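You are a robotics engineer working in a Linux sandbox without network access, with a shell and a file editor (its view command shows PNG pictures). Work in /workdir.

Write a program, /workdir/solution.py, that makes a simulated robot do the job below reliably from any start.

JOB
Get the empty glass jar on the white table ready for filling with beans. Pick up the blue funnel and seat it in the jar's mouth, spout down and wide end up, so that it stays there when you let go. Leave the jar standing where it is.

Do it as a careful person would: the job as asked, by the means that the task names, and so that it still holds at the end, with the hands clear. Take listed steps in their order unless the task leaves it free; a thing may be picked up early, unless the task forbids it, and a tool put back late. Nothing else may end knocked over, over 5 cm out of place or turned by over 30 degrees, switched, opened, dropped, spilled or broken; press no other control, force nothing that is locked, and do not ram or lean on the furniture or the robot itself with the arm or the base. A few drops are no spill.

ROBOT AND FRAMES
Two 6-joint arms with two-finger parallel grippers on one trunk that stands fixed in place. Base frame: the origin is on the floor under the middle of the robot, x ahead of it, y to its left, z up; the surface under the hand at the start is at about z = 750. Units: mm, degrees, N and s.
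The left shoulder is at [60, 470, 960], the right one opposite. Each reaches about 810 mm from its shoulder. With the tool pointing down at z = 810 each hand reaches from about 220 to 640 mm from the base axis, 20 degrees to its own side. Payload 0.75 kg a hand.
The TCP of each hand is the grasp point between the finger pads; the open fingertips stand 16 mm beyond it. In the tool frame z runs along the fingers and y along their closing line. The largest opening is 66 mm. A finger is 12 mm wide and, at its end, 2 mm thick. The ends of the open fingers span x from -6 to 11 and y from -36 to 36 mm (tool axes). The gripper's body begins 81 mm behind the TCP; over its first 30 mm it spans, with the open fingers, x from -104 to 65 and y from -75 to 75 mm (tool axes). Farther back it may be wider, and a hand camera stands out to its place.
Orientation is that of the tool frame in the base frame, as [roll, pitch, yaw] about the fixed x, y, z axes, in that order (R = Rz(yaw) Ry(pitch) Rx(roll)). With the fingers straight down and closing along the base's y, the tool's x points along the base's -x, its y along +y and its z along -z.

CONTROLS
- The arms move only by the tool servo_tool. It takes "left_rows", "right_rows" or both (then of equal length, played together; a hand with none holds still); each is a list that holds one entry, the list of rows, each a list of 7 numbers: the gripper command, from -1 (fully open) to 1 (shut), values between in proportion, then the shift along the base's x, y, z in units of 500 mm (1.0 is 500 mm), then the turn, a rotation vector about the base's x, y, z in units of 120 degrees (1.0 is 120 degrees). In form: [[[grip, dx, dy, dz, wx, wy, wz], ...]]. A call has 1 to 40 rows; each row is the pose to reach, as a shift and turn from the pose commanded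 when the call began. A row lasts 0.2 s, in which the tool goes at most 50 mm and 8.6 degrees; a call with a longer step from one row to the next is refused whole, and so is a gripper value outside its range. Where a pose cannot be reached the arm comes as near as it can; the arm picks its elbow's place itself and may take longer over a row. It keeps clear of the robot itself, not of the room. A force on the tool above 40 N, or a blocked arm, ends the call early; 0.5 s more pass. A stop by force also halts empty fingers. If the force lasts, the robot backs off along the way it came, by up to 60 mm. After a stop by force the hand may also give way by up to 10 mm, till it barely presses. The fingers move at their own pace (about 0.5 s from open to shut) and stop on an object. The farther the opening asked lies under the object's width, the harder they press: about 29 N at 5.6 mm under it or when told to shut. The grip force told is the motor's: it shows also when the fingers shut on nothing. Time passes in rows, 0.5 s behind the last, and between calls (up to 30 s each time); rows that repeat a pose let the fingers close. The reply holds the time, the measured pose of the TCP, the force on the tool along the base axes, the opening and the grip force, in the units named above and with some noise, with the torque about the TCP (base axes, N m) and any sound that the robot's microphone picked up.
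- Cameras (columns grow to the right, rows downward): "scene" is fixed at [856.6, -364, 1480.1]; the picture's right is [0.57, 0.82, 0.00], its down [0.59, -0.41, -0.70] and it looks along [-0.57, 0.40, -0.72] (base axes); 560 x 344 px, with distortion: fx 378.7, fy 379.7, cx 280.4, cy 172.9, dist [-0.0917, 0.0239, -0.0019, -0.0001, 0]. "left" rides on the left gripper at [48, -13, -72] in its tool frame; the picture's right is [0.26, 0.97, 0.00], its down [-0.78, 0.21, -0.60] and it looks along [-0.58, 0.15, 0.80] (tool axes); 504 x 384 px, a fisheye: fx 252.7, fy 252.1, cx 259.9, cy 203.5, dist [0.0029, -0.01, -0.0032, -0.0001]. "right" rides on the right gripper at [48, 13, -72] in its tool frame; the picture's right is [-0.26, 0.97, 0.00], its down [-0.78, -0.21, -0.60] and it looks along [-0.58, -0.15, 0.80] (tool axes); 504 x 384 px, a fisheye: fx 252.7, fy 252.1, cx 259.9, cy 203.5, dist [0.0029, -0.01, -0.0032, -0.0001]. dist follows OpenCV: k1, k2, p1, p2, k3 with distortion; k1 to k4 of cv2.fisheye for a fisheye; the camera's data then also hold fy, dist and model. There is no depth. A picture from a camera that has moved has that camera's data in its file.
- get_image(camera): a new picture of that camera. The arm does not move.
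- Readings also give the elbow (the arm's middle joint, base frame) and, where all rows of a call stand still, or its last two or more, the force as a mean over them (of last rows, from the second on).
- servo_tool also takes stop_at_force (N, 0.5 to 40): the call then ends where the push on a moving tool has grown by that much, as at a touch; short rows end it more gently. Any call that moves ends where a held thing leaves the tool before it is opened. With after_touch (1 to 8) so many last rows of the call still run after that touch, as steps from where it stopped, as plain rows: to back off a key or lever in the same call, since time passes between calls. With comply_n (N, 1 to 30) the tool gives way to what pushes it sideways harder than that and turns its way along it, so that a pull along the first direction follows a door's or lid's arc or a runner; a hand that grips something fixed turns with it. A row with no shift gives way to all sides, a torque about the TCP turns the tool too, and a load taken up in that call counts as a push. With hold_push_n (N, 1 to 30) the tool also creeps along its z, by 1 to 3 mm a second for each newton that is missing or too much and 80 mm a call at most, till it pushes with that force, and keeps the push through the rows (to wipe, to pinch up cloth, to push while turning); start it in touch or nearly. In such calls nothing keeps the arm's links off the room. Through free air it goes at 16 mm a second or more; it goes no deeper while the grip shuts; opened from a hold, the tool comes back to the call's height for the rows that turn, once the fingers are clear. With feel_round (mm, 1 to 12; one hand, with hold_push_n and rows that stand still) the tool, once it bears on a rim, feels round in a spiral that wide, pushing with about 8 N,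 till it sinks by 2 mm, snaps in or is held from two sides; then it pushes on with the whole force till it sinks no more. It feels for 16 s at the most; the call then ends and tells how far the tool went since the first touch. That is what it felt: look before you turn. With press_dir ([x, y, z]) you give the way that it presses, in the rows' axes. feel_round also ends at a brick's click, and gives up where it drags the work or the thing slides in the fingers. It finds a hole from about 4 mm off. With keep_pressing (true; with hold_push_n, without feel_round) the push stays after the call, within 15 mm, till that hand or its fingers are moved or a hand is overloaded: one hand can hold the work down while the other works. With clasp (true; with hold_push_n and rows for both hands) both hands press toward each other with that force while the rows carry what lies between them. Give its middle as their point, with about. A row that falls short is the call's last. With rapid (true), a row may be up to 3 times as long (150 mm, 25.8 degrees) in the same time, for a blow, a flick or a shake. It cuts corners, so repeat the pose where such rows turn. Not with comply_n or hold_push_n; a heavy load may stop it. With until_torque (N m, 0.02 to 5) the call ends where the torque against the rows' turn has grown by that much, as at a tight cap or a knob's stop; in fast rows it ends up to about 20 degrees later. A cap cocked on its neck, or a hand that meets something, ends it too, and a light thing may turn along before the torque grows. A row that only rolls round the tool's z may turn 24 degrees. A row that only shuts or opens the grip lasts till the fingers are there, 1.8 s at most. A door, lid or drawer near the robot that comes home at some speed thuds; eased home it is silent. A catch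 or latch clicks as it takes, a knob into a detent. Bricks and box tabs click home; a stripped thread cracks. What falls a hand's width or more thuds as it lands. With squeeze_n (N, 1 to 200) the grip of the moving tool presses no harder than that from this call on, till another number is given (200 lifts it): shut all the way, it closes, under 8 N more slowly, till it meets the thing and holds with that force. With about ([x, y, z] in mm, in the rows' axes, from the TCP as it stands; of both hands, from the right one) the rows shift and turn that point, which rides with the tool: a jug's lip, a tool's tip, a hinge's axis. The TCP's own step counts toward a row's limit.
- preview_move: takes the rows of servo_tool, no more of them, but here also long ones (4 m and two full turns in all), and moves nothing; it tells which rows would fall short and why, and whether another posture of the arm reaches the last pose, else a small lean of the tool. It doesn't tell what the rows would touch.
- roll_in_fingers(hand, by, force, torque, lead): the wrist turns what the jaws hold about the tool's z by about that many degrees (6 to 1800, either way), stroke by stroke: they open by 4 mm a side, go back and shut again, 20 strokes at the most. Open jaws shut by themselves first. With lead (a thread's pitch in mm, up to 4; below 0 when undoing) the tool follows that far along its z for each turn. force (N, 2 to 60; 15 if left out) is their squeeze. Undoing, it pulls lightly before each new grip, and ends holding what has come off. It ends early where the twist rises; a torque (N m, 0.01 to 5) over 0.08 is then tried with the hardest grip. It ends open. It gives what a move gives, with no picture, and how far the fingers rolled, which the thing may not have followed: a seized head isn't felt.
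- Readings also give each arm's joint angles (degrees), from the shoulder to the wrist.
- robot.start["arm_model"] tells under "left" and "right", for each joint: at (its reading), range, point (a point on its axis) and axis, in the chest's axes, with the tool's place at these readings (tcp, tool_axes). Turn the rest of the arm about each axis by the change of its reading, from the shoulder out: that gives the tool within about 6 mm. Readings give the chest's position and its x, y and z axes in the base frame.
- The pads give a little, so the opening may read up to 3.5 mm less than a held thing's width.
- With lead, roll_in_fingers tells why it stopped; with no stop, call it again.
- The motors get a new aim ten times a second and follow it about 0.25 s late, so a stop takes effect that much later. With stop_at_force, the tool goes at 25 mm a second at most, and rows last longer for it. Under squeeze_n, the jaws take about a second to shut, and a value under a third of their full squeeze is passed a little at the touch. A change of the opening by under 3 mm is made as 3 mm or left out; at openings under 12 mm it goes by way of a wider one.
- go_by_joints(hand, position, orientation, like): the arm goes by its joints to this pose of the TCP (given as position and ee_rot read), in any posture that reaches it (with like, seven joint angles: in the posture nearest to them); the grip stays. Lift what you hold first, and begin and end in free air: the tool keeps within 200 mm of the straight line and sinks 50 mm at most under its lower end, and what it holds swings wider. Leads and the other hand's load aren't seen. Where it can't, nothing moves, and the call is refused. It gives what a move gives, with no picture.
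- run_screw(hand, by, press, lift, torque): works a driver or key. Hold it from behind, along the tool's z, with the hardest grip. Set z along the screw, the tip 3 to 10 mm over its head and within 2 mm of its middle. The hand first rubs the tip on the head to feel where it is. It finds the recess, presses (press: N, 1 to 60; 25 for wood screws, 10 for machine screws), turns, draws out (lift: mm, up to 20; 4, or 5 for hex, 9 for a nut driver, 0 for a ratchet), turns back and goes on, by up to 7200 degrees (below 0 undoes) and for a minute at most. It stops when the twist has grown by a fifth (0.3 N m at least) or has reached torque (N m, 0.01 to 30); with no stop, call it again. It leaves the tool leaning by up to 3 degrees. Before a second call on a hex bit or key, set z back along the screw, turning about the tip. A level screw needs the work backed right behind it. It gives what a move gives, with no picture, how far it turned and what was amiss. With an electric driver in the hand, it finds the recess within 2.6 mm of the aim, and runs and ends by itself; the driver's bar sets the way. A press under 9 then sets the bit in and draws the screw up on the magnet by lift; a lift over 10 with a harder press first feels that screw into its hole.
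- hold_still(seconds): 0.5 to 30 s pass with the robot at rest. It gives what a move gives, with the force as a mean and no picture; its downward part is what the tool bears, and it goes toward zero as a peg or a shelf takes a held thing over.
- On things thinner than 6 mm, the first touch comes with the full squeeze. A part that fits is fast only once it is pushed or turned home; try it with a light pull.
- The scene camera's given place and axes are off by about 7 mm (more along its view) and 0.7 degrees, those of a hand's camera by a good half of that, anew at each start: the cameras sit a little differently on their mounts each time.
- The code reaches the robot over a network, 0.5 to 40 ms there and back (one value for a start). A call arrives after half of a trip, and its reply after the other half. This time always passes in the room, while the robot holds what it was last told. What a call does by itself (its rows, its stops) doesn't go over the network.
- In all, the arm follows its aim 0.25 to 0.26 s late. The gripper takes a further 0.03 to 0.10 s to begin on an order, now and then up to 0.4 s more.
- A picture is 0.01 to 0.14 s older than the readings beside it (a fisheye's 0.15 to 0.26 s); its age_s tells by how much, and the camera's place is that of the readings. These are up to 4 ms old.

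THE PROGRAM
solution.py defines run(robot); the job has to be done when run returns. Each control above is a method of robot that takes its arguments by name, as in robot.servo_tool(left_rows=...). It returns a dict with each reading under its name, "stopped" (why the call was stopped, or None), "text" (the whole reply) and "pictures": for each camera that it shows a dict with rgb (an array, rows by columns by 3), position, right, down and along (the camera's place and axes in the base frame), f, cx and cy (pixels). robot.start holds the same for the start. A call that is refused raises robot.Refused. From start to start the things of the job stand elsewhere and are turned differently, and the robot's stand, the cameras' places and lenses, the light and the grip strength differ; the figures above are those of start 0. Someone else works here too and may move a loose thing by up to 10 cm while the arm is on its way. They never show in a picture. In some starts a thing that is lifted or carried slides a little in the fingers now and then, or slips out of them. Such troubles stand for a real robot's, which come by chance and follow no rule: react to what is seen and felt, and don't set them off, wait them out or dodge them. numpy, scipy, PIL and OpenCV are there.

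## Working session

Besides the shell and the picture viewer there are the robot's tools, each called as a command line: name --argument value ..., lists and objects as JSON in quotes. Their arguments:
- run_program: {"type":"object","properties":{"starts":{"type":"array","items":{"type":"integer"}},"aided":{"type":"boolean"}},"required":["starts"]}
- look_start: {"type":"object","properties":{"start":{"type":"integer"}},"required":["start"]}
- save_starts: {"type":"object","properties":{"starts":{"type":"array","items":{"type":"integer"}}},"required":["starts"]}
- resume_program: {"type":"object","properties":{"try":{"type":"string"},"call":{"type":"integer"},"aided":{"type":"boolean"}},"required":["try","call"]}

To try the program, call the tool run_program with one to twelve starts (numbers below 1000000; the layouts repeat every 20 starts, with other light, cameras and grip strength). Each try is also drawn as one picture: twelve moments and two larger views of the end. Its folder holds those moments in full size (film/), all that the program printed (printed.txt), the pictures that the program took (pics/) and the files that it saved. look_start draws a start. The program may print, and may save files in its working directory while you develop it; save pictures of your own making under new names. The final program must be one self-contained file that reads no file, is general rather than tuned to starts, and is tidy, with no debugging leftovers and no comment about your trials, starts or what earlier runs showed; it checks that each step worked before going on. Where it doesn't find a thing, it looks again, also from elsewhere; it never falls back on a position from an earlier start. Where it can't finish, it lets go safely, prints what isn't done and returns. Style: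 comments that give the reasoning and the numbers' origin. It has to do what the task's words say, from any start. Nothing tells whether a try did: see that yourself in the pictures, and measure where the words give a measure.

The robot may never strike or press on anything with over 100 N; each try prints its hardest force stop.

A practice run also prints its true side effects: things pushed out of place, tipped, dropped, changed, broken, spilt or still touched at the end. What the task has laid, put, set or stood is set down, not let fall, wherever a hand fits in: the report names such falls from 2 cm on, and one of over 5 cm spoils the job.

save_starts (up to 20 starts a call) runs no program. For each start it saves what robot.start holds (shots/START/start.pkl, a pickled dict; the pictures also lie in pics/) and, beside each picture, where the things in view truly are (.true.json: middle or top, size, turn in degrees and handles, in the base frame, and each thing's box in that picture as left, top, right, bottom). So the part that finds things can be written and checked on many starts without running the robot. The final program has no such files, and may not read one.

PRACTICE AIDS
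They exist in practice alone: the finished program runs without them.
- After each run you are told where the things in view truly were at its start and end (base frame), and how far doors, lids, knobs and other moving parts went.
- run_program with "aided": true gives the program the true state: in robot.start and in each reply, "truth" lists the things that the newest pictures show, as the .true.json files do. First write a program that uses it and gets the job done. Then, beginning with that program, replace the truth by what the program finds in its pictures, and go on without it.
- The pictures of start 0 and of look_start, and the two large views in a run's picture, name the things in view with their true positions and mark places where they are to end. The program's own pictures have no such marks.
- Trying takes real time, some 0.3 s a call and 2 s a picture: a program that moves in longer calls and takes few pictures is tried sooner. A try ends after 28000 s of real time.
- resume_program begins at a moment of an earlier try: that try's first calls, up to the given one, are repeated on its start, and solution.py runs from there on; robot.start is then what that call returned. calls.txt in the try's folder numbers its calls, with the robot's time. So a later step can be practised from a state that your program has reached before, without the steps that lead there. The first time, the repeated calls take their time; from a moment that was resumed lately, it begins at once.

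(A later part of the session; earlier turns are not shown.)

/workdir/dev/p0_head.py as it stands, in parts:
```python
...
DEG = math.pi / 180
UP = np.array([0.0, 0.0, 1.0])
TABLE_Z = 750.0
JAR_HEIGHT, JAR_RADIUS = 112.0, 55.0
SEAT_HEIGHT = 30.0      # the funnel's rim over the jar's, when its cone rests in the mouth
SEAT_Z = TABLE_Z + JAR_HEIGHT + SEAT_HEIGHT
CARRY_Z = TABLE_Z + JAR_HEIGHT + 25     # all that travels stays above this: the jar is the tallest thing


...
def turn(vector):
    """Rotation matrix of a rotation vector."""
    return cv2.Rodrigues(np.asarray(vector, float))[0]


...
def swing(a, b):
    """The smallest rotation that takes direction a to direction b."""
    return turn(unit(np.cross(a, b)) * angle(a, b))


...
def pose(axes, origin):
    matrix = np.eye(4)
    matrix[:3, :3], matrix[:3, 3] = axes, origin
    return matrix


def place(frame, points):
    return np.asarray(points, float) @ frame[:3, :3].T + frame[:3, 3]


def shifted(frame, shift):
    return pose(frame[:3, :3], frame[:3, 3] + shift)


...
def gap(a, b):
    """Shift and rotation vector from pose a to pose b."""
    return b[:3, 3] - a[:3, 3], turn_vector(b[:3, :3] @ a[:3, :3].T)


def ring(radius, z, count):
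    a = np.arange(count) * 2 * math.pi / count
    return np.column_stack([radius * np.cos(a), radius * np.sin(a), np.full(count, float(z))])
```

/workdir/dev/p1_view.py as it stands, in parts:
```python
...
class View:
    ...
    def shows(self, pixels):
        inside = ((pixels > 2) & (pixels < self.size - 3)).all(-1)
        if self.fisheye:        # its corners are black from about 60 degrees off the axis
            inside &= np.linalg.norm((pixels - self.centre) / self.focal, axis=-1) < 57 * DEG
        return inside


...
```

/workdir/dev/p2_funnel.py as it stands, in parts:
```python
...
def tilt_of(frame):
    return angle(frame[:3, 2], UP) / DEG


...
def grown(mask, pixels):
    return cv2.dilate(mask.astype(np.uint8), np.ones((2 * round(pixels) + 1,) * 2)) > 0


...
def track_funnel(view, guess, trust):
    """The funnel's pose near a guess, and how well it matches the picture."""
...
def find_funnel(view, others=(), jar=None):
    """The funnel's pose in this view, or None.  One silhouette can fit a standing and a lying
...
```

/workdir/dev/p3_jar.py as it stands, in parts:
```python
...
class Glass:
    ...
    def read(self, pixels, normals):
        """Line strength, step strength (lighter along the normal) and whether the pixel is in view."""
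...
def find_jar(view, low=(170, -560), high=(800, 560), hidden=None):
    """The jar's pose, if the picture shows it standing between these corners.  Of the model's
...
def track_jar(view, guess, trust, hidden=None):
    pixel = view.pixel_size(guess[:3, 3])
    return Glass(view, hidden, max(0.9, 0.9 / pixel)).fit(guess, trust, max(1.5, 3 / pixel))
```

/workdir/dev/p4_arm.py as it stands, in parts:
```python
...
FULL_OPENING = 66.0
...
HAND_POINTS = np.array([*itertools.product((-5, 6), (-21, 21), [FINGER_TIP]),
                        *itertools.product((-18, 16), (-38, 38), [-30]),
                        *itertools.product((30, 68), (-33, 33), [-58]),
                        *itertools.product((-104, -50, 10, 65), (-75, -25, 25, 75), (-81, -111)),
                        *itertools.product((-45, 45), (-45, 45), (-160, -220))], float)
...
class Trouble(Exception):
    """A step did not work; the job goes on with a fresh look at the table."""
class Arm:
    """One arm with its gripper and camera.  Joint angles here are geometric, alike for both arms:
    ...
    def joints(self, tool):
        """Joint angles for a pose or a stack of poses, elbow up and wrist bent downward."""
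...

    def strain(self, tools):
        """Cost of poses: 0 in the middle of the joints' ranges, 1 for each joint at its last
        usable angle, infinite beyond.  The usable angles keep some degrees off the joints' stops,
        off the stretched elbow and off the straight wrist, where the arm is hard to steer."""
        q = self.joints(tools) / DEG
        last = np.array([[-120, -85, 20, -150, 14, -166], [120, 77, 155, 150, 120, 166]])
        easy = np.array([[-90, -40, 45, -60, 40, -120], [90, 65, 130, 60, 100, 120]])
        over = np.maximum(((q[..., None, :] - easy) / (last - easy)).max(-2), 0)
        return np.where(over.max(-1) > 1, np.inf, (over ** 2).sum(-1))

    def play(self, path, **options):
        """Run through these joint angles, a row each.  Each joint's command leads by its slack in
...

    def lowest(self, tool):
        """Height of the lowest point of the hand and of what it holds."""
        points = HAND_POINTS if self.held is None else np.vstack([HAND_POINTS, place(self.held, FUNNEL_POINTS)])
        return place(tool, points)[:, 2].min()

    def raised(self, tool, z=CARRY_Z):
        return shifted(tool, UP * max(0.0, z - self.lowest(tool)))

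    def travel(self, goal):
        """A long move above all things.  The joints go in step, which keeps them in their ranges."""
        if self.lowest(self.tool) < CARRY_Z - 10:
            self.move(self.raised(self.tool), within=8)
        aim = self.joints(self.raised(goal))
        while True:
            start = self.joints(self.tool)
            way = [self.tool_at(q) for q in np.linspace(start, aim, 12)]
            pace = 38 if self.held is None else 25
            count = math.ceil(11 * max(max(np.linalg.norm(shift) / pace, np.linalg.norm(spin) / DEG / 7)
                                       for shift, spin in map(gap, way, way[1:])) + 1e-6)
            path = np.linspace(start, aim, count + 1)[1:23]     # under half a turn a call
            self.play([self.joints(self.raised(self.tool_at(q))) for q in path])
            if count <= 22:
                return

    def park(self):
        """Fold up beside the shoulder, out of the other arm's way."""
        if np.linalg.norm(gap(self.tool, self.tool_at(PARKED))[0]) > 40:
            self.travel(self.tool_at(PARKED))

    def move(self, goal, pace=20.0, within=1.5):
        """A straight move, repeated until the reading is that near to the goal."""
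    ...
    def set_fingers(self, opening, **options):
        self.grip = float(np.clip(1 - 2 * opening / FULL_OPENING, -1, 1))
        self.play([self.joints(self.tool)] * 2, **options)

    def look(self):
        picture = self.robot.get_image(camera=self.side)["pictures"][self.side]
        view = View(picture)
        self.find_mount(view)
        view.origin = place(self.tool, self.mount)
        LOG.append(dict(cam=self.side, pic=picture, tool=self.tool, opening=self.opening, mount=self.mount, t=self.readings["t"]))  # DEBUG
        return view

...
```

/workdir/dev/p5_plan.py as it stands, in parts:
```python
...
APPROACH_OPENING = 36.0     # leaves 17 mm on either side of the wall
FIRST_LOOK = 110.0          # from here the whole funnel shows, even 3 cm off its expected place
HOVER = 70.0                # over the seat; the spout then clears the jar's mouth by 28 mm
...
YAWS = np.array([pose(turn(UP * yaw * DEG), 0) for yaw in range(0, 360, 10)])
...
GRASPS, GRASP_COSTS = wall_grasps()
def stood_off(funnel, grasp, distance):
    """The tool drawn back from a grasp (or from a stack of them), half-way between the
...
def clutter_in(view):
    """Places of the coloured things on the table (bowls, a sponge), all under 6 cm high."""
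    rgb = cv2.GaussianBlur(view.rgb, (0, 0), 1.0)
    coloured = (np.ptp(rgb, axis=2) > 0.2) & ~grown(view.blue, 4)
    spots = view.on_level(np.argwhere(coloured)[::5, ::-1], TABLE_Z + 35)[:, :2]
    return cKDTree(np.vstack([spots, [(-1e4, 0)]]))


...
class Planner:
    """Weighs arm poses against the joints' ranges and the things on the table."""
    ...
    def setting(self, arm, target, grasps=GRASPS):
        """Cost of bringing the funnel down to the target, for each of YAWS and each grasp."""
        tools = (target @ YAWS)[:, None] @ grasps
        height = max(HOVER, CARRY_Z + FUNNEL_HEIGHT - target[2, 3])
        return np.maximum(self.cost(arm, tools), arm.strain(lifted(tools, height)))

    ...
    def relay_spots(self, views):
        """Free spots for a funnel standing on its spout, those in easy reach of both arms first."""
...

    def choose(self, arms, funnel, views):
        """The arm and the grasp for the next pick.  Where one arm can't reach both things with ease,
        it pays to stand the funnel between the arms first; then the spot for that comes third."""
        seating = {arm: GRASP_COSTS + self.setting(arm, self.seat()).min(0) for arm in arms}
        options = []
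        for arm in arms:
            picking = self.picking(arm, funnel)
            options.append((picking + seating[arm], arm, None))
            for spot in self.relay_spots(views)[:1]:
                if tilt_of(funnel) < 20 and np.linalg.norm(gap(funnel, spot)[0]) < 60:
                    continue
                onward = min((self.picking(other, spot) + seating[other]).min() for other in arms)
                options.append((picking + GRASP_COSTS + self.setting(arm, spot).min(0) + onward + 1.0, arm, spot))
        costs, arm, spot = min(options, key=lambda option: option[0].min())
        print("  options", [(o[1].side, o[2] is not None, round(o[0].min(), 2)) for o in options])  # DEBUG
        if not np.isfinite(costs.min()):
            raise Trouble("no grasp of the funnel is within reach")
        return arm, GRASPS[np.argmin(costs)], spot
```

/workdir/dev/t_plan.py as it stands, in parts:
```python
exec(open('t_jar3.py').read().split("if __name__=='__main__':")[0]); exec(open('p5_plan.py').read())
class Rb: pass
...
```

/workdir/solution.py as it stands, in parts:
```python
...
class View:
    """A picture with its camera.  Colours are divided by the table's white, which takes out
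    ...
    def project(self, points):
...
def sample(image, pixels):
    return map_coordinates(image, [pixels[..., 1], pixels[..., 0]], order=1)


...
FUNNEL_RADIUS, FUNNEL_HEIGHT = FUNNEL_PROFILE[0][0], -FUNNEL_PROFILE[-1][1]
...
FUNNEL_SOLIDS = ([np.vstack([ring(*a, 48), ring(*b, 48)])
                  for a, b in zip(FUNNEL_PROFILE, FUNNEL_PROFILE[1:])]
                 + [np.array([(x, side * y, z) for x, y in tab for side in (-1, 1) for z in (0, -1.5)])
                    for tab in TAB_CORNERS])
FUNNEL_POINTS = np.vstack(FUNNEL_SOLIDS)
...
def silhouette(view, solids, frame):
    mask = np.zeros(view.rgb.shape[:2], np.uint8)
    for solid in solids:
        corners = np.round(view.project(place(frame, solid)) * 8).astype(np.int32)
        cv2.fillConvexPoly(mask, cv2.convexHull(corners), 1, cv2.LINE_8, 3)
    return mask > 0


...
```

View /workdir/v/z.png

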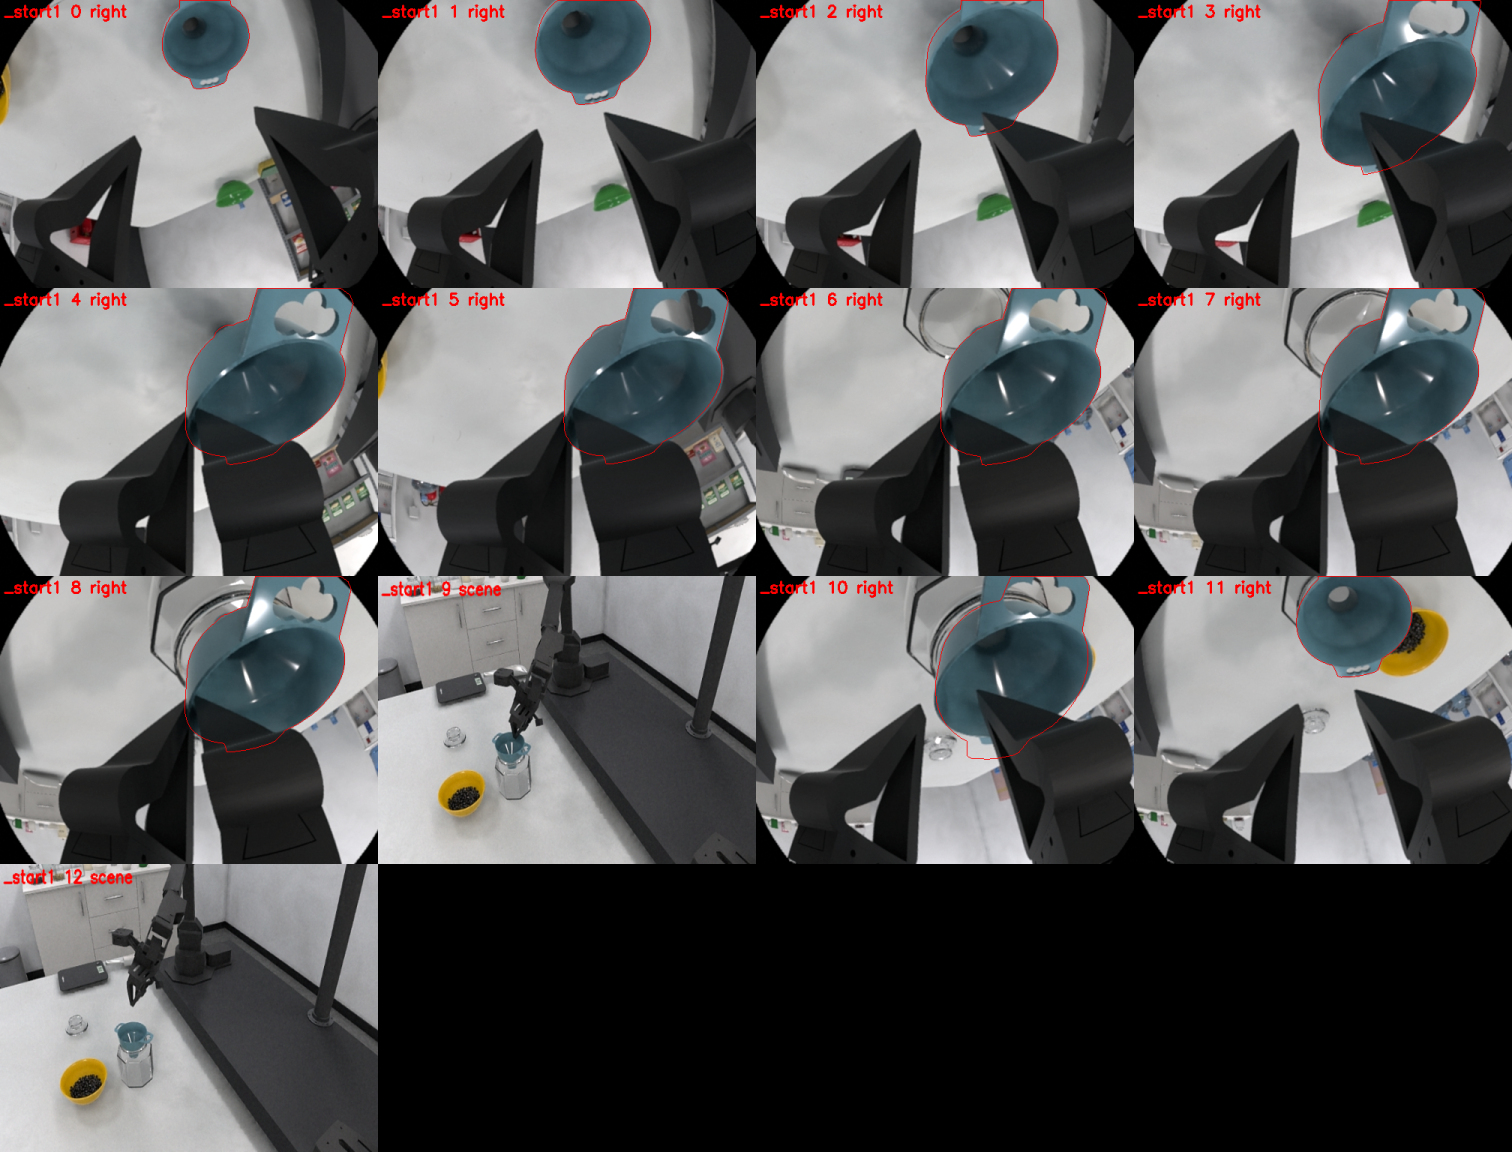

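```bash
cd /workdir/dev; python - <<'EOF'
import re
s=open('p0_head.py').read()
s=s.replace("""CARRY_Z = TABLE_Z + JAR_HEIGHT + 25     # all that travels stays above this: the jar is the tallest thing
""","""CARRY_Z = TABLE_Z + JAR_HEIGHT + 25     # the carried funnel stays above this: the jar is the tallest thing
TRAVEL_Z = SEAT_Z + 45                  # and a travelling hand above this, clear of a funnel in the jar
""")
open('p0_head.py','w').write(s)
s=open('p4_arm.py').read()
a=s.index('    def lowest(self, tool):'); b=s.index('        aim = self.joints(self.raised(goal))')
s=s[:a]+'''    def raised(self, tool):
        """The pose lifted till the hand and what it holds are above all things."""
        lift = TRAVEL_Z - place(tool, HAND_POINTS)[:, 2].min()
        if self.held is not None:
            lift = max(lift, CARRY_Z - place(tool @ self.held, FUNNEL_POINTS)[:, 2].min())
        return shifted(tool, UP * max(0.0, lift))

    def travel(self, goal):
        """A long move above all things.  The joints go in step, which keeps them in their ranges."""
        self.move(self.raised(self.tool), within=10)
'''+s[b:]
open('p4_arm.py','w').write(s)

s=open('p5_plan.py').read()
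s=s.replace('''            picking = self.picking(arm, funnel)
''','''            # A slight liking for the hand's present pose keeps the choice from flipping between equals.
            unlike = np.linalg.norm(funnel[:3, :3] @ GRASPS[:, :3, :3] - arm.tool[:3, :3], axis=(1, 2))
            picking = self.picking(arm, funnel) + habit * (np.minimum(unlike, 1) if arm is busy else 1)
''').replace("def choose(self, arms, funnel, views):","def choose(self, arms, funnel, views, busy=None, habit=0.6):")
open('p5_plan.py','w').write(s)
EOF
cat > p6_job.py <<'EOF'


# ------------------------------------------------------------------------------------ the job

# What leaving the expected pose costs in a fit, per mm and per degree (see fit_funnel).
NEAR_TRUST = [0.25, 0.25, 0.25, 0.8, 0.8, 0.5]
HELD_TRUST = [0.3, 0.3, 0.3, 0.4, 0.4, 0.4]
JAR_TRUST = [0.5, 0.5, 0.7, 4, 4, 2]
LOOKOUTS = [("left", 120), ("right", -120), ("left", 400), ("right", -400)]     # (hand, y)
ATTEMPTS = 12


def apart(a, b):
    """Distance (mm) and angle (degrees) between two poses."""
    shift, spin = gap(a, b)
    return np.linalg.norm(shift), np.linalg.norm(spin) / DEG


def seating_error(funnel, jar):
    """Tilt (degrees), sideways offset and height (mm) of the funnel against its seat in the jar."""
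    in_jar = np.linalg.inv(jar) @ funnel
    waist = place(in_jar, [0, 0, -SEAT_HEIGHT])
    return tilt_of(in_jar), np.linalg.norm(waist[:2]), waist[2]


class Job:
    def __init__(self, robot):
        self.robot = robot
        readings = dict(robot.start)
        self.arms = {side: Arm(robot, side, readings) for side in ("left", "right")}
        self.planner = Planner(None, None)
        self.views = []

    # ---- finding things

    def scene(self):
        picture = self.robot.get_image(camera="scene")["pictures"]["scene"]
        LOG.append(dict(cam="scene", pic=picture))  # DEBUG
        return View(picture)

    def lookouts(self):
        """Fresh views of the table: as the arms stand, then with both out of the fixed camera's
        way, then from a hand held over each part of the table."""
        yield [self.scene()] + [arm.look() for arm in self.arms.values()]
        for arm in self.arms.values():
            arm.park()
        yield [self.scene()] + [arm.look() for arm in self.arms.values()]
        for side, y in LOOKOUTS:
            self.go(self.arms[side], pose(turn([0, math.pi, 0]), [290, y, 1040]))
            yield [self.arms[side].look(), self.scene()]

    def survey(self):
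        """Find the jar, the things to keep clear of, and the funnel, whose pose it gives."""
        for views in self.lookouts():
            jar = next((jar for jar in map(find_jar, views) if jar is not None), self.planner.jar)
            self.planner, self.views = Planner(jar, clutter_in(views[0])), views
            for view in views if jar is not None else ():
                funnel = find_funnel(view, [other for other in views if other is not view], jar)
                if funnel is not None:
                    note("survey", funnel, jar)  # DEBUG
                    return funnel
        raise Trouble(f"no camera shows the {'jar' if jar is None else 'funnel'}")

    def go(self, arm, goal):
        for other in self.arms.values():
            if other is not arm:
                other.park()
        arm.travel(goal)
        arm.move(goal, within=6)

    # ---- picking up

    def pick(self, funnel):
        """Pick the funnel up.  Gives the arm, and the spot to stand it on if it is to change hands."""
        arm = None
        for _ in range(4):
            busy = arm
            arm, grasp, spot = self.planner.choose(self.arms.values(), funnel, self.views, busy)
            post = stood_off(funnel, grasp, FIRST_LOOK)
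            if arm is busy and np.less(apart(arm.tool, post), (60, 30)).all():
                break
            self.go(arm, post)
            # The fixed camera is some centimetres off, and the funnel may have been moved meanwhile.
            funnel = find_funnel(arm.look(), [self.scene()], self.planner.jar)
            if funnel is None:
                raise Trouble("the funnel is not where it was seen")
            note("first look", funnel, None, -2)  # DEBUG
        else:
            raise Trouble("the funnel is somewhere else at each look")
        arm.set_fingers(APPROACH_OPENING)
        try:
            for distance, near in ((80, 12), (42, 4), (0, 3)):
                funnel = self.close_in(arm, funnel, grasp, distance, near)
            arm.set_fingers(0)
            arm.held = np.linalg.inv(arm.tool) @ funnel
            self.check_hold(arm, arm.look())
        except Trouble:
            self.let_go(arm, stood_off(funnel, grasp, FIRST_LOOK))
            raise
        arm.move(arm.raised(arm.tool), pace=15, within=10)
        return arm, spot

    def close_in(self, arm, funnel, grasp, distance, near):
        """Go to this distance from the grasp, correcting by the hand's camera till it is that near."""
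        for _ in range(3):
            goal = stood_off(funnel, grasp, distance)
            if not np.isfinite(arm.strain(goal, spare=0.3)):
                raise Trouble("the grasp has turned out to be out of reach")
            arm.move(goal, pace=12, within=near * 0.7)
            seen, match = track_funnel(arm.look(), funnel, NEAR_TRUST)
            note(f"close in {distance} match {match:.2f} moved {np.round(apart(seen, funnel), 1)}", seen)  # DEBUG
            if match < 0.45 or np.greater(apart(seen, funnel), (20, 15)).any():
                raise Trouble("the funnel is not where it was a moment ago")
            funnel = seen
            if np.less(apart(arm.tool, stood_off(funnel, grasp, distance)), (near, 6)).all():
                break
        return funnel

    def check_hold(self, arm, view):
        """Measure how the funnel sits in the fingers.  Where it slides, it turns about their closing line."""
        best, frame = 0.0, None
        for twist in (0, 12, -12, 25, -25, 40, -40):
            pivot = pose(turn([0, twist * DEG, 0]), UP * 9) @ pose(np.eye(3), -UP * 9)
            seen, match = track_funnel(view, arm.tool @ pivot @ arm.held, HELD_TRUST)
            if match > best + 0.03:
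                best, frame = match, seen
            if best > 0.75:
                break
        if frame is not None:  # DEBUG
            note(f"hold match {best:.2f} w {arm.opening} slid {np.round(gap(arm.held, np.linalg.inv(arm.tool) @ frame)[0], 1)} {np.round(gap(arm.held, np.linalg.inv(arm.tool) @ frame)[1] / DEG, 1)}", frame)  # DEBUG
        if best < 0.4 or arm.opening < 0.6:
            arm.held = None
            raise Trouble("the funnel is not in the fingers")
        arm.held = np.linalg.inv(arm.tool) @ frame

    def let_go(self, arm, way_out):
        arm.held = None
        arm.set_fingers(APPROACH_OPENING)
        arm.move(way_out, pace=15, within=8)

    # ---- setting down

    def easiest(self, arm, target):
        """The turn of the held funnel about its axis that suits the arm best, and the cost."""
        costs = self.planner.setting(arm, target, np.linalg.inv(arm.held)[None])[:, 0]
        turned = np.linalg.norm((target @ YAWS)[:, :3, :3] - (arm.tool @ arm.held)[:3, :3], axis=(1, 2))
        best = np.argmin(costs + 0.1 * turned)
        return target @ YAWS[best], costs[best]

    def viewpoint(self, arm, view, hover):
        """A pose near the hover from which the hand's camera sees the jar past the held funnel."""
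        hidden = grown(view.blue | view.dark, 12) * 1.0
        points = place(pose(np.eye(3), [*self.planner.jar[:2, 3], TABLE_Z + JAR_HEIGHT]), JAR_POINTS)
        points = np.vstack([points + shift for shift in ring(20, 0, 4)])    # it may stand a little off

        def merit(shift):
            tool = shifted(hover, shift)
            pixels = view.project(place(arm.tool @ np.linalg.inv(tool), points))
            shown = np.mean(view.shows(pixels) & (sample(hidden, pixels) < 0.5))
            return shown - np.linalg.norm(shift) / 500 - 0.2 * arm.strain(tool)

        return shifted(hover, max(np.vstack([ring(r, 0, 16) for r in (5, 35, 65, 95)]), key=merit))

    def sight_jar(self, arm, view):
        """Carry the funnel to beside the jar and measure the jar with the hand's own camera."""
        for _ in range(3):
            seat, cost = self.easiest(arm, self.planner.seat())
            if not np.isfinite(cost):
                raise Trouble("the jar is out of this arm's reach")
            self.go(arm, self.viewpoint(arm, view, shifted(seat, UP * HOVER) @ np.linalg.inv(arm.held)))
            view = arm.look()
            self.check_hold(arm, view)
            jar = find_jar(view, seat[:2, 3] - 60, seat[:2, 3] + 60, self.in_the_way(arm, view))
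            if jar is not None:
                note("sight jar", None, jar)  # DEBUG
                return jar, seat
            # It may have been moved: look farther around, and with the fixed camera.
            jar = find_jar(view, seat[:2, 3] - 150, seat[:2, 3] + 150, self.in_the_way(arm, view))
            jar = find_jar(self.scene()) if jar is None else jar
            if jar is None:
                arm.park()
                jar = find_jar(self.scene())
                view = arm.look()
            if jar is not None:
                self.planner.jar = jar
        raise Trouble("the hand's camera does not show the jar")

    @staticmethod
    def in_the_way(arm, view):
        return grown(silhouette(view, FUNNEL_SOLIDS, arm.tool @ arm.held), 4)

    def seat(self, arm, view):
        """Lower the funnel into the jar's mouth and let go.  True if it then sits there well."""
        jar, seat = self.sight_jar(arm, view)
        self.planner.jar = jar
        for height, near in ((HOVER, 8), (30, 4), (10, 3), (1.5, 2.5)):
            for _ in range(3):
                lean = swing(UP, jar[:3, 2])
                goal = pose(lean @ seat[:3, :3], place(jar, UP * (SEAT_HEIGHT + height))) @ np.linalg.inv(arm.held)
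                # The hand's reading is askew by as much as the jar seems to lean, and so the jar seems
                # to drift as the hand moves.
                shift = gap(arm.tool, goal)[0]
                drift = lean.T @ shift - shift
                arm.move(shifted(goal, drift), pace=12, within=near * 0.7)
                view = arm.look()
                self.check_hold(arm, view)
                expected = shifted(jar, drift)
                jar, found, seen = track_jar(view, expected, JAR_TRUST, self.in_the_way(arm, view))
                tilt, offset, above = seating_error(arm.tool @ arm.held, jar)
                note(f"jar h {height} found {found:.2f} seen {seen:.2f} moved {np.round(gap(expected, jar)[0], 1)} error {tilt:.1f} {offset:.1f} {above:.1f}", None, jar)  # DEBUG
                if seen > 0.1 and found < 0.2:
                    raise Trouble("the jar is not where it was a moment ago")
                if tilt < 3 and offset < near and abs(above - height) < near + 1:
                    break
        funnel, grasp = arm.tool @ arm.held, np.linalg.inv(arm.held)
        self.let_go(arm, stood_off(funnel, grasp, 60))
        funnel, match = track_funnel(arm.look(), funnel, HELD_TRUST)
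        tilt, offset, above = seating_error(funnel, jar)
        note(f"seated match {match:.2f} error {tilt:.1f} {offset:.1f} {above:.1f}", funnel)  # DEBUG
        return match > 0.5 and tilt < 9 and offset < 12 and abs(above) < 10

    def stand(self, arm, spot):
        """Stand the funnel on its spout."""
        target, cost = self.easiest(arm, spot)
        if not np.isfinite(cost):
            raise Trouble("the free spot is out of this arm's reach")
        self.go(arm, shifted(target, UP * 40) @ np.linalg.inv(arm.held))
        self.check_hold(arm, arm.look())
        arm.move(shifted(target, UP * 18) @ np.linalg.inv(arm.held), pace=10, within=3)
        self.check_hold(arm, arm.look())
        free, aim = arm.held, arm.tool
        for _ in range(14):
            aim = shifted(aim, -UP * 3)
            arm.play([arm.joints(aim)])
            self.check_hold(arm, arm.look())
            rise = (place(arm.tool @ arm.held, -UP * FUNNEL_HEIGHT) - place(arm.tool @ free, -UP * FUNNEL_HEIGHT))
            print("   stand: spout z", place(arm.tool @ free, -UP * FUNNEL_HEIGHT)[2].round(1), "rise", rise, "behind", (arm.tool[2, 3] - aim[2, 3]).round(1))  # DEBUG
            if rise[2] > 1.2 or arm.tool[2, 3] - aim[2, 3] > 5:
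                break
        self.let_go(arm, stood_off(arm.tool @ arm.held, np.linalg.inv(arm.held), FIRST_LOOK))

    # ---- the whole

    def attempt(self):
        """Go on from how things stand.  True once the funnel sits in the jar."""
        arm, spot = next((arm for arm in self.arms.values() if arm.held is not None), None), None
        if arm is None:
            for hand in self.arms.values():
                if hand.grip > -1:
                    hand.move(hand.raised(hand.tool), within=10)
                    hand.set_fingers(FULL_OPENING)
            arm, spot = self.pick(self.survey())
        else:
            arm.move(arm.raised(arm.tool), pace=15, within=10)
        view = arm.look()
        self.check_hold(arm, view)
        if spot is None and np.isfinite(self.easiest(arm, self.planner.seat())[1]):
            return self.seat(arm, view)
        self.stand(arm, self.planner.relay_spots(self.views)[0] if spot is None else spot)
        return False


def run(robot):
    job = Job(robot)
    for _ in range(ATTEMPTS):
        try:
            if job.attempt():
                for arm in job.arms.values():
                    arm.park()
                print("The funnel sits in the jar's mouth.")
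                return
        except (Trouble, robot.Refused) as trouble:
            print(f"Looking again: {trouble}")
    print("Not done: the funnel does not sit in the jar.")
EOF
cat > dbg.py <<'EOF'


import pickle, traceback
LOG = []
np.set_printoptions(precision=1, suppress=True, linewidth=170)
def note(text, funnel=None, jar=None, at=-1):
    out = f"[{len(LOG) + at}] {text}"
    if funnel is not None:
        LOG[at]["funnel"] = funnel
        out += f" | F {funnel[:3, 3]} ax {funnel[:2, 2] / DEG} tilt {tilt_of(funnel):.0f} yaw {math.atan2(funnel[1, 0], funnel[0, 0]) / DEG:.0f}"
    if jar is not None:
        LOG[at]["jar"] = jar
        out += f" | J {jar[:3, 3]} ax {jar[:2, 2] / DEG}"
    print(out)
_run = run
def run(robot):
    try:
        _run(robot)
    finally:
        pickle.dump(LOG, open("log.pkl", "wb"))
EOF
python - <<'EOF'
s=open('/workdir/dev/p4_arm.py').read()
s=s.replace("def strain(self, tools):","def strain(self, tools, spare=0.0):").replace("over.max(-1) > 1, np.inf","over.max(-1) > 1 + spare, np.inf")
open('/workdir/dev/p4_arm.py','w').write(s)
EOF
cat > build.sh <<'EOF'
#!/bin/bash
cd /workdir/dev
if [ "$1" = final ]; then cat p[0-6]_*.py | grep -v '# DEBUG$' > ../solution.py; else cat p[0-6]_*.py dbg.py $1 > ../solution.py; fi
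python -m pyflakes ../solution.py 2>/dev/null; python -c "import ast;ast.parse(open('/workdir/solution.py').read())"; wc -l ../solution.py
EOF
chmod +x build.sh; ./build.sh
```

```text
1104 ../solution.py
```

run_program --starts '[1,0]'

```text
start 1: the program ran to its end; ended at 42 s after 35 calls; force stops 0; side effects: none; picture: runs/006_start1/film.png
truly, at the start (base frame, mm): funnel middle [345.0, 0.0, 786.0], turned 61.0 degrees; glass jar middle [410.0, -179.0, 806.0], turned -139.0 degrees
truly, at the end (base frame, mm): funnel middle [407.0, -183.0, 856.0], turned 60.0 degrees; sponge middle [365.0, 516.0, 766.0]; bowl middle [525.0, 515.0, 779.0], turned -90.0 degrees; glass stopper middle [552.0, -463.0, 772.0], turned -90.0 degrees; glass jar middle [410.0, -179.0, 806.0], turned -139.0 degrees
ch 0.82 moved [1.6 0.1] | F [345.7   8.5 819.8] ax [ 1.  -1.8] tilt 2 yaw 61
  play right t 20.8 n 2 miss [ 1.3 -0.8 -2.3] w 3.0 F [3.1, 6.5, 5.6] 
[8] hold match 0.85 w 3.0 slid [-0.6  2.1 -1.1] [ 2.8 -0.2 -0.9] | F [343.8   9.8 820.6] ax [-1.7 -0.7] tilt 2 yaw 62
  play right t 23.6 n 10 miss [ 2.   1.2 -5.1] w 3.0 F [-1.1, -2.4, -8.5] 
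[9] hold match 0.77 w 3.0 slid [-0.2  0.   0.2] [ 0.7 -0.1 -0.5] | F [345.9  11.2 953.9] ax [-2.   0.1] tilt 2 yaw 62
  play right t 26.7 n 11 miss [-0.6 -1.2 10. ] w 3.0 F [13.9, 13.0, 1.6] 
  play right t 27.7 n 1 miss [-1.3 -0.2  2.1] w 3.0 F [3.3, 1.1, 6.9] 
[10] hold match 0.82 w 3.0 slid [0.6 0.5 0.8] [ 1.4 -1.9 -0.8] | F [ 448.8 -209.9  963. ] ax [-2.  -1.4] tilt 2 yaw 61
  find jar [ 408.5 -170.9  861.2] [ 0.  -4.7] 0.5
[10] sight jar | J [ 408.5 -170.9  861.2] ax [ 0.  -4.7]
  play right t 30.4 n 5 miss [ 0.1  1.4 -3.3] w 3.0 F [13.2, 12.8, 1.6] 
[11] hold match 0.82 w 3.0 slid [0.1 0.2 0.2] [ 0.3  0.  -0.1] | F [ 408.5 -177.7  954.9] ax [-0.3 -4.2] tilt 4 yaw 60
[11] jar h 70.0 found 0.49 seen 0.60 moved [-1.   0.4  2.2] error 0.1 1.4 64.4 | J [ 407.5 -170.6  860.8] ax [-0.2 -4.2]
  play right t 31.9 n 3 miss [-1.2 -2.4  3.3] w 3.0 F [2.2, 1.7, 5.8] 
  play right t 32.8 n 1 miss [-0.1  0.8 -1.1] w 3.0 F [-11.0, -10.9, -2.5] 
[12] hold match 0.83 w 3.0 slid [ 0.1 -0.1  0. ] [-0.  -0.1 -0. ] | F [ 407.  -177.   919.2] ax [ 0.1 -4.3] tilt 4 yaw 60
[12] jar h 30 found 0.57 seen 0.45 moved [1.7 0.8 2. ] error 0.5 2.0 26.7 | J [ 409.1 -172.3  862.7] ax [-0.3 -4. ]
  play right t 34.1 n 2 miss [0.6 0.3 0.2] w 3.0 F [2.0, 2.7, 6.8] 
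[13] hold match 0.84 w 3.0 slid [-0.   0.1  0. ] [ 0.   0.1 -0. ] | F [ 409.2 -176.   902.7] ax [-0.3 -3.8] tilt 4 yaw 60
[13] jar h 10 found 0.54 seen 0.39 moved [0.1 0.2 0.6] error 0.4 0.4 9.6 | J [ 409.1 -173.3  863.2] ax [-0.7 -3.8]
  play right t 35.2 n 1 miss [-0.4 -1.   0.1] w 3.0 F [3.0, 1.9, 6.4] 
[14] hold match 0.84 w 3.0 slid [-0.1  0.   0. ] [-0.1  0.2  0.1] | F [ 408.2 -176.9  894.6] ax [-0.4 -3.8] tilt 4 yaw 60
[14] jar h 1.5 found 0.50 seen 0.37 moved [-0.2  0.1  0.8] error 0.6 1.3 0.8 | J [ 408.8 -173.7  864. ] ax [-1.1 -3.7]
  play right t 37.1 n 2 miss [ 0.5  0.1 -0.1] w 36.0 F [4.4, 4.8, 2.7] 
  play right t 38.8 n 5 miss [-0.9  0.3 -0.7] w 36.0 F [-0.3, -1.0, -9.7] 
[15] seated match 0.88 error 3.6 3.4 -3.9 | F [ 408.  -171.6  890.2] ax [ 1.9 -1.7] tilt 3 yaw 60
  play right t 41.9 n 11 miss [ 3.1  2.6 12.2] w 36.0 F [11.3, 2.5, 5.3] 
The funnel sits in the jar's mouth.

start 0: the program ran to its end; ended at 138 s after 116 calls; force stops 0; side effects: none; picture: runs/006_start0/film.png
truly, at the start (base frame, mm): funnel middle [512.0, 107.0, 786.0], turned -13.0 degrees; glass jar middle [482.0, -170.0, 806.0], turned 25.0 degrees; bowl middle [652.0, -222.0, 779.0], turned -90.0 degrees; glass stopper middle [552.0, -413.0, 772.0], turned -90.0 degrees
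truly, at the end (base frame, mm): funnel middle [477.0, -170.0, 856.0], turned -10.0 degrees; jar top [481.0, -170.0, 756.0], turned 25.0 degrees; sponge middle [365.0, 566.0, 766.0]; bowl middle [525.0, 565.0, 779.0], turned -90.0 degrees; glass stopper middle [552.0, -413.0, 772.0], turned -90.0 degrees; flour scoop middle [242.0, -745.0, 771.0], turned -10.0 degrees; kitchen scale middle [469.0, -746.0, 759.0], turned -92.0 degrees; glass jar middle [481.0, -170.0, 806.0], turned 25.0 degrees
truly, parts that move: kitchen scale tare button slides from 0 (shut) to 2 (open) mm: -0 at the start, -0 to -0 on the way, -0 at the end
-2.1] [-3.5 -0.6 -3.2] | F [ 480.4 -166.   893.8] ax [1.4 6.7] tilt 7 yaw -5
  play right t 119.0 n 5 miss [-0.9 -1.1 -3.8] w 2.7 F [-3.2, -0.7, -10.1] 
[46] hold match 0.67 w 2.7 slid [-0.1 -0.1  0.1] [0.  0.1 0.2] | F [ 479.6 -167.2  955.8] ax [2.2 6.8] tilt 7 yaw -6
  play right t 121.1 n 5 miss [ 1.1  1.7 -1.2] w 2.7 F [-24.2, -20.1, -8.2] 
[47] hold match 0.53 w 2.7 slid [1.9 0.6 3.6] [-3.6 -3.4 -0.5] | F [518.3 -73.  957. ] ax [-4.8 -1.9] tilt 5 yaw -10
  find jar [ 482.2 -162.9  860. ] [-0.4 -4.1] 0.53
[47] sight jar | J [ 482.2 -162.9  860. ] ax [-0.4 -4.1]
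  play right t 125.0 n 9 miss [-1.  -1.9  0.4] w 2.7 F [17.0, 10.9, 2.0] 
[48] hold match 0.67 w 2.7 slid [-2.1 -0.5 -3.3] [3.3 3.9 0.5] | F [ 482.3 -173.2  970.9] ax [ 4.1 -2.6] tilt 5 yaw -10
[48] jar h 70.0 found 0.61 seen 0.23 moved [-0.5  0.6  0.4] error 4.9 4.7 73.8 | J [ 481.7 -161.9  867.7] ax [-0.5 -4.2]
  play right t 126.3 n 1 miss [ 0.2 -0.7 -0.4] w 2.7 F [18.2, 10.0, 3.1] 
[49] hold match 0.65 w 2.7 slid [ 0.3  0.1 -0. ] [ 0.2 -0.4 -0.2] | F [ 480.8 -170.1  966.5] ax [-0.6 -3.5] tilt 4 yaw -10
[49] jar h 70.0 found 0.52 seen 0.31 moved [ 0.6 -0.2  0.3] error 0.8 0.8 69.0 | J [ 482.2 -162.5  867.7] ax [-0.9 -4.2]
  play right t 128.3 n 4 miss [-1.   0.2  2.2] w 2.7 F [5.2, 4.1, 5.7] 
[50] hold match 0.65 w 2.7 slid [ 0.2  0.2 -0.2] [ 0.2 -0.  -0.1] | F [ 479.6 -169.5  929.9] ax [-0.9 -4. ] tilt 4 yaw -10
[50] jar h 30 found 0.52 seen 0.26 moved [0.6 1.2 0.1] error 0.3 1.6 32.4 | J [ 482.1 -164.2  867.7] ax [-1.2 -4.2]
  play right t 129.9 n 2 miss [1.3 0.1 0.4] w 2.7 F [4.0, 3.6, 6.8] 
[51] hold match 0.65 w 2.7 slid [-0.  -0.1 -0.1] [ 0.1 -0.1  0. ] | F [ 482.2 -168.8  908.1] ax [-1.6 -4.3] tilt 5 yaw -10
[51] jar h 10 found 0.51 seen 0.24 moved [ 1.4 -0.4  0.9] error 0.1 0.5 9.8 | J [ 483.1 -166.3  868.4] ax [-1.5 -4.3]
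  play right t 131.3 n 1 miss [ 0.3 -1.2 -0.9] w 2.7 F [3.6, 2.8, 5.3] 
[52] hold match 0.68 w 2.7 slid [-0.1 -0.   0.1] [-0.   0.1 -0. ] | F [ 482.3 -170.4  898.9] ax [-1.5 -4.4] tilt 5 yaw -10
[52] jar h 1.5 found 0.48 seen 0.21 moved [ 0.2 -0.6  0.5] error 0.2 0.6 0.1 | J [ 483.1 -167.5  868.9] ax [-1.7 -4.4]
  play right t 133.1 n 2 miss [-0.4  0.4 -0.9] w 35.7 F [2.9, 2.2, 4.9] 
  play right t 134.8 n 5 miss [-1.2 -0.9 -2. ] w 35.7 F [-2.9, -0.6, -10.1] 
[53] seated match 0.88 error 2.0 4.1 -4.6 | F [ 483.1 -164.9  894.6] ax [ 0.  -3.5] tilt 4 yaw -10
  play right t 137.7 n 10 miss [ 3.1  0.1 13.7] w 35.7 F [12.8, 0.5, 6.0] 
The funnel sits in the jar's mouth.
```

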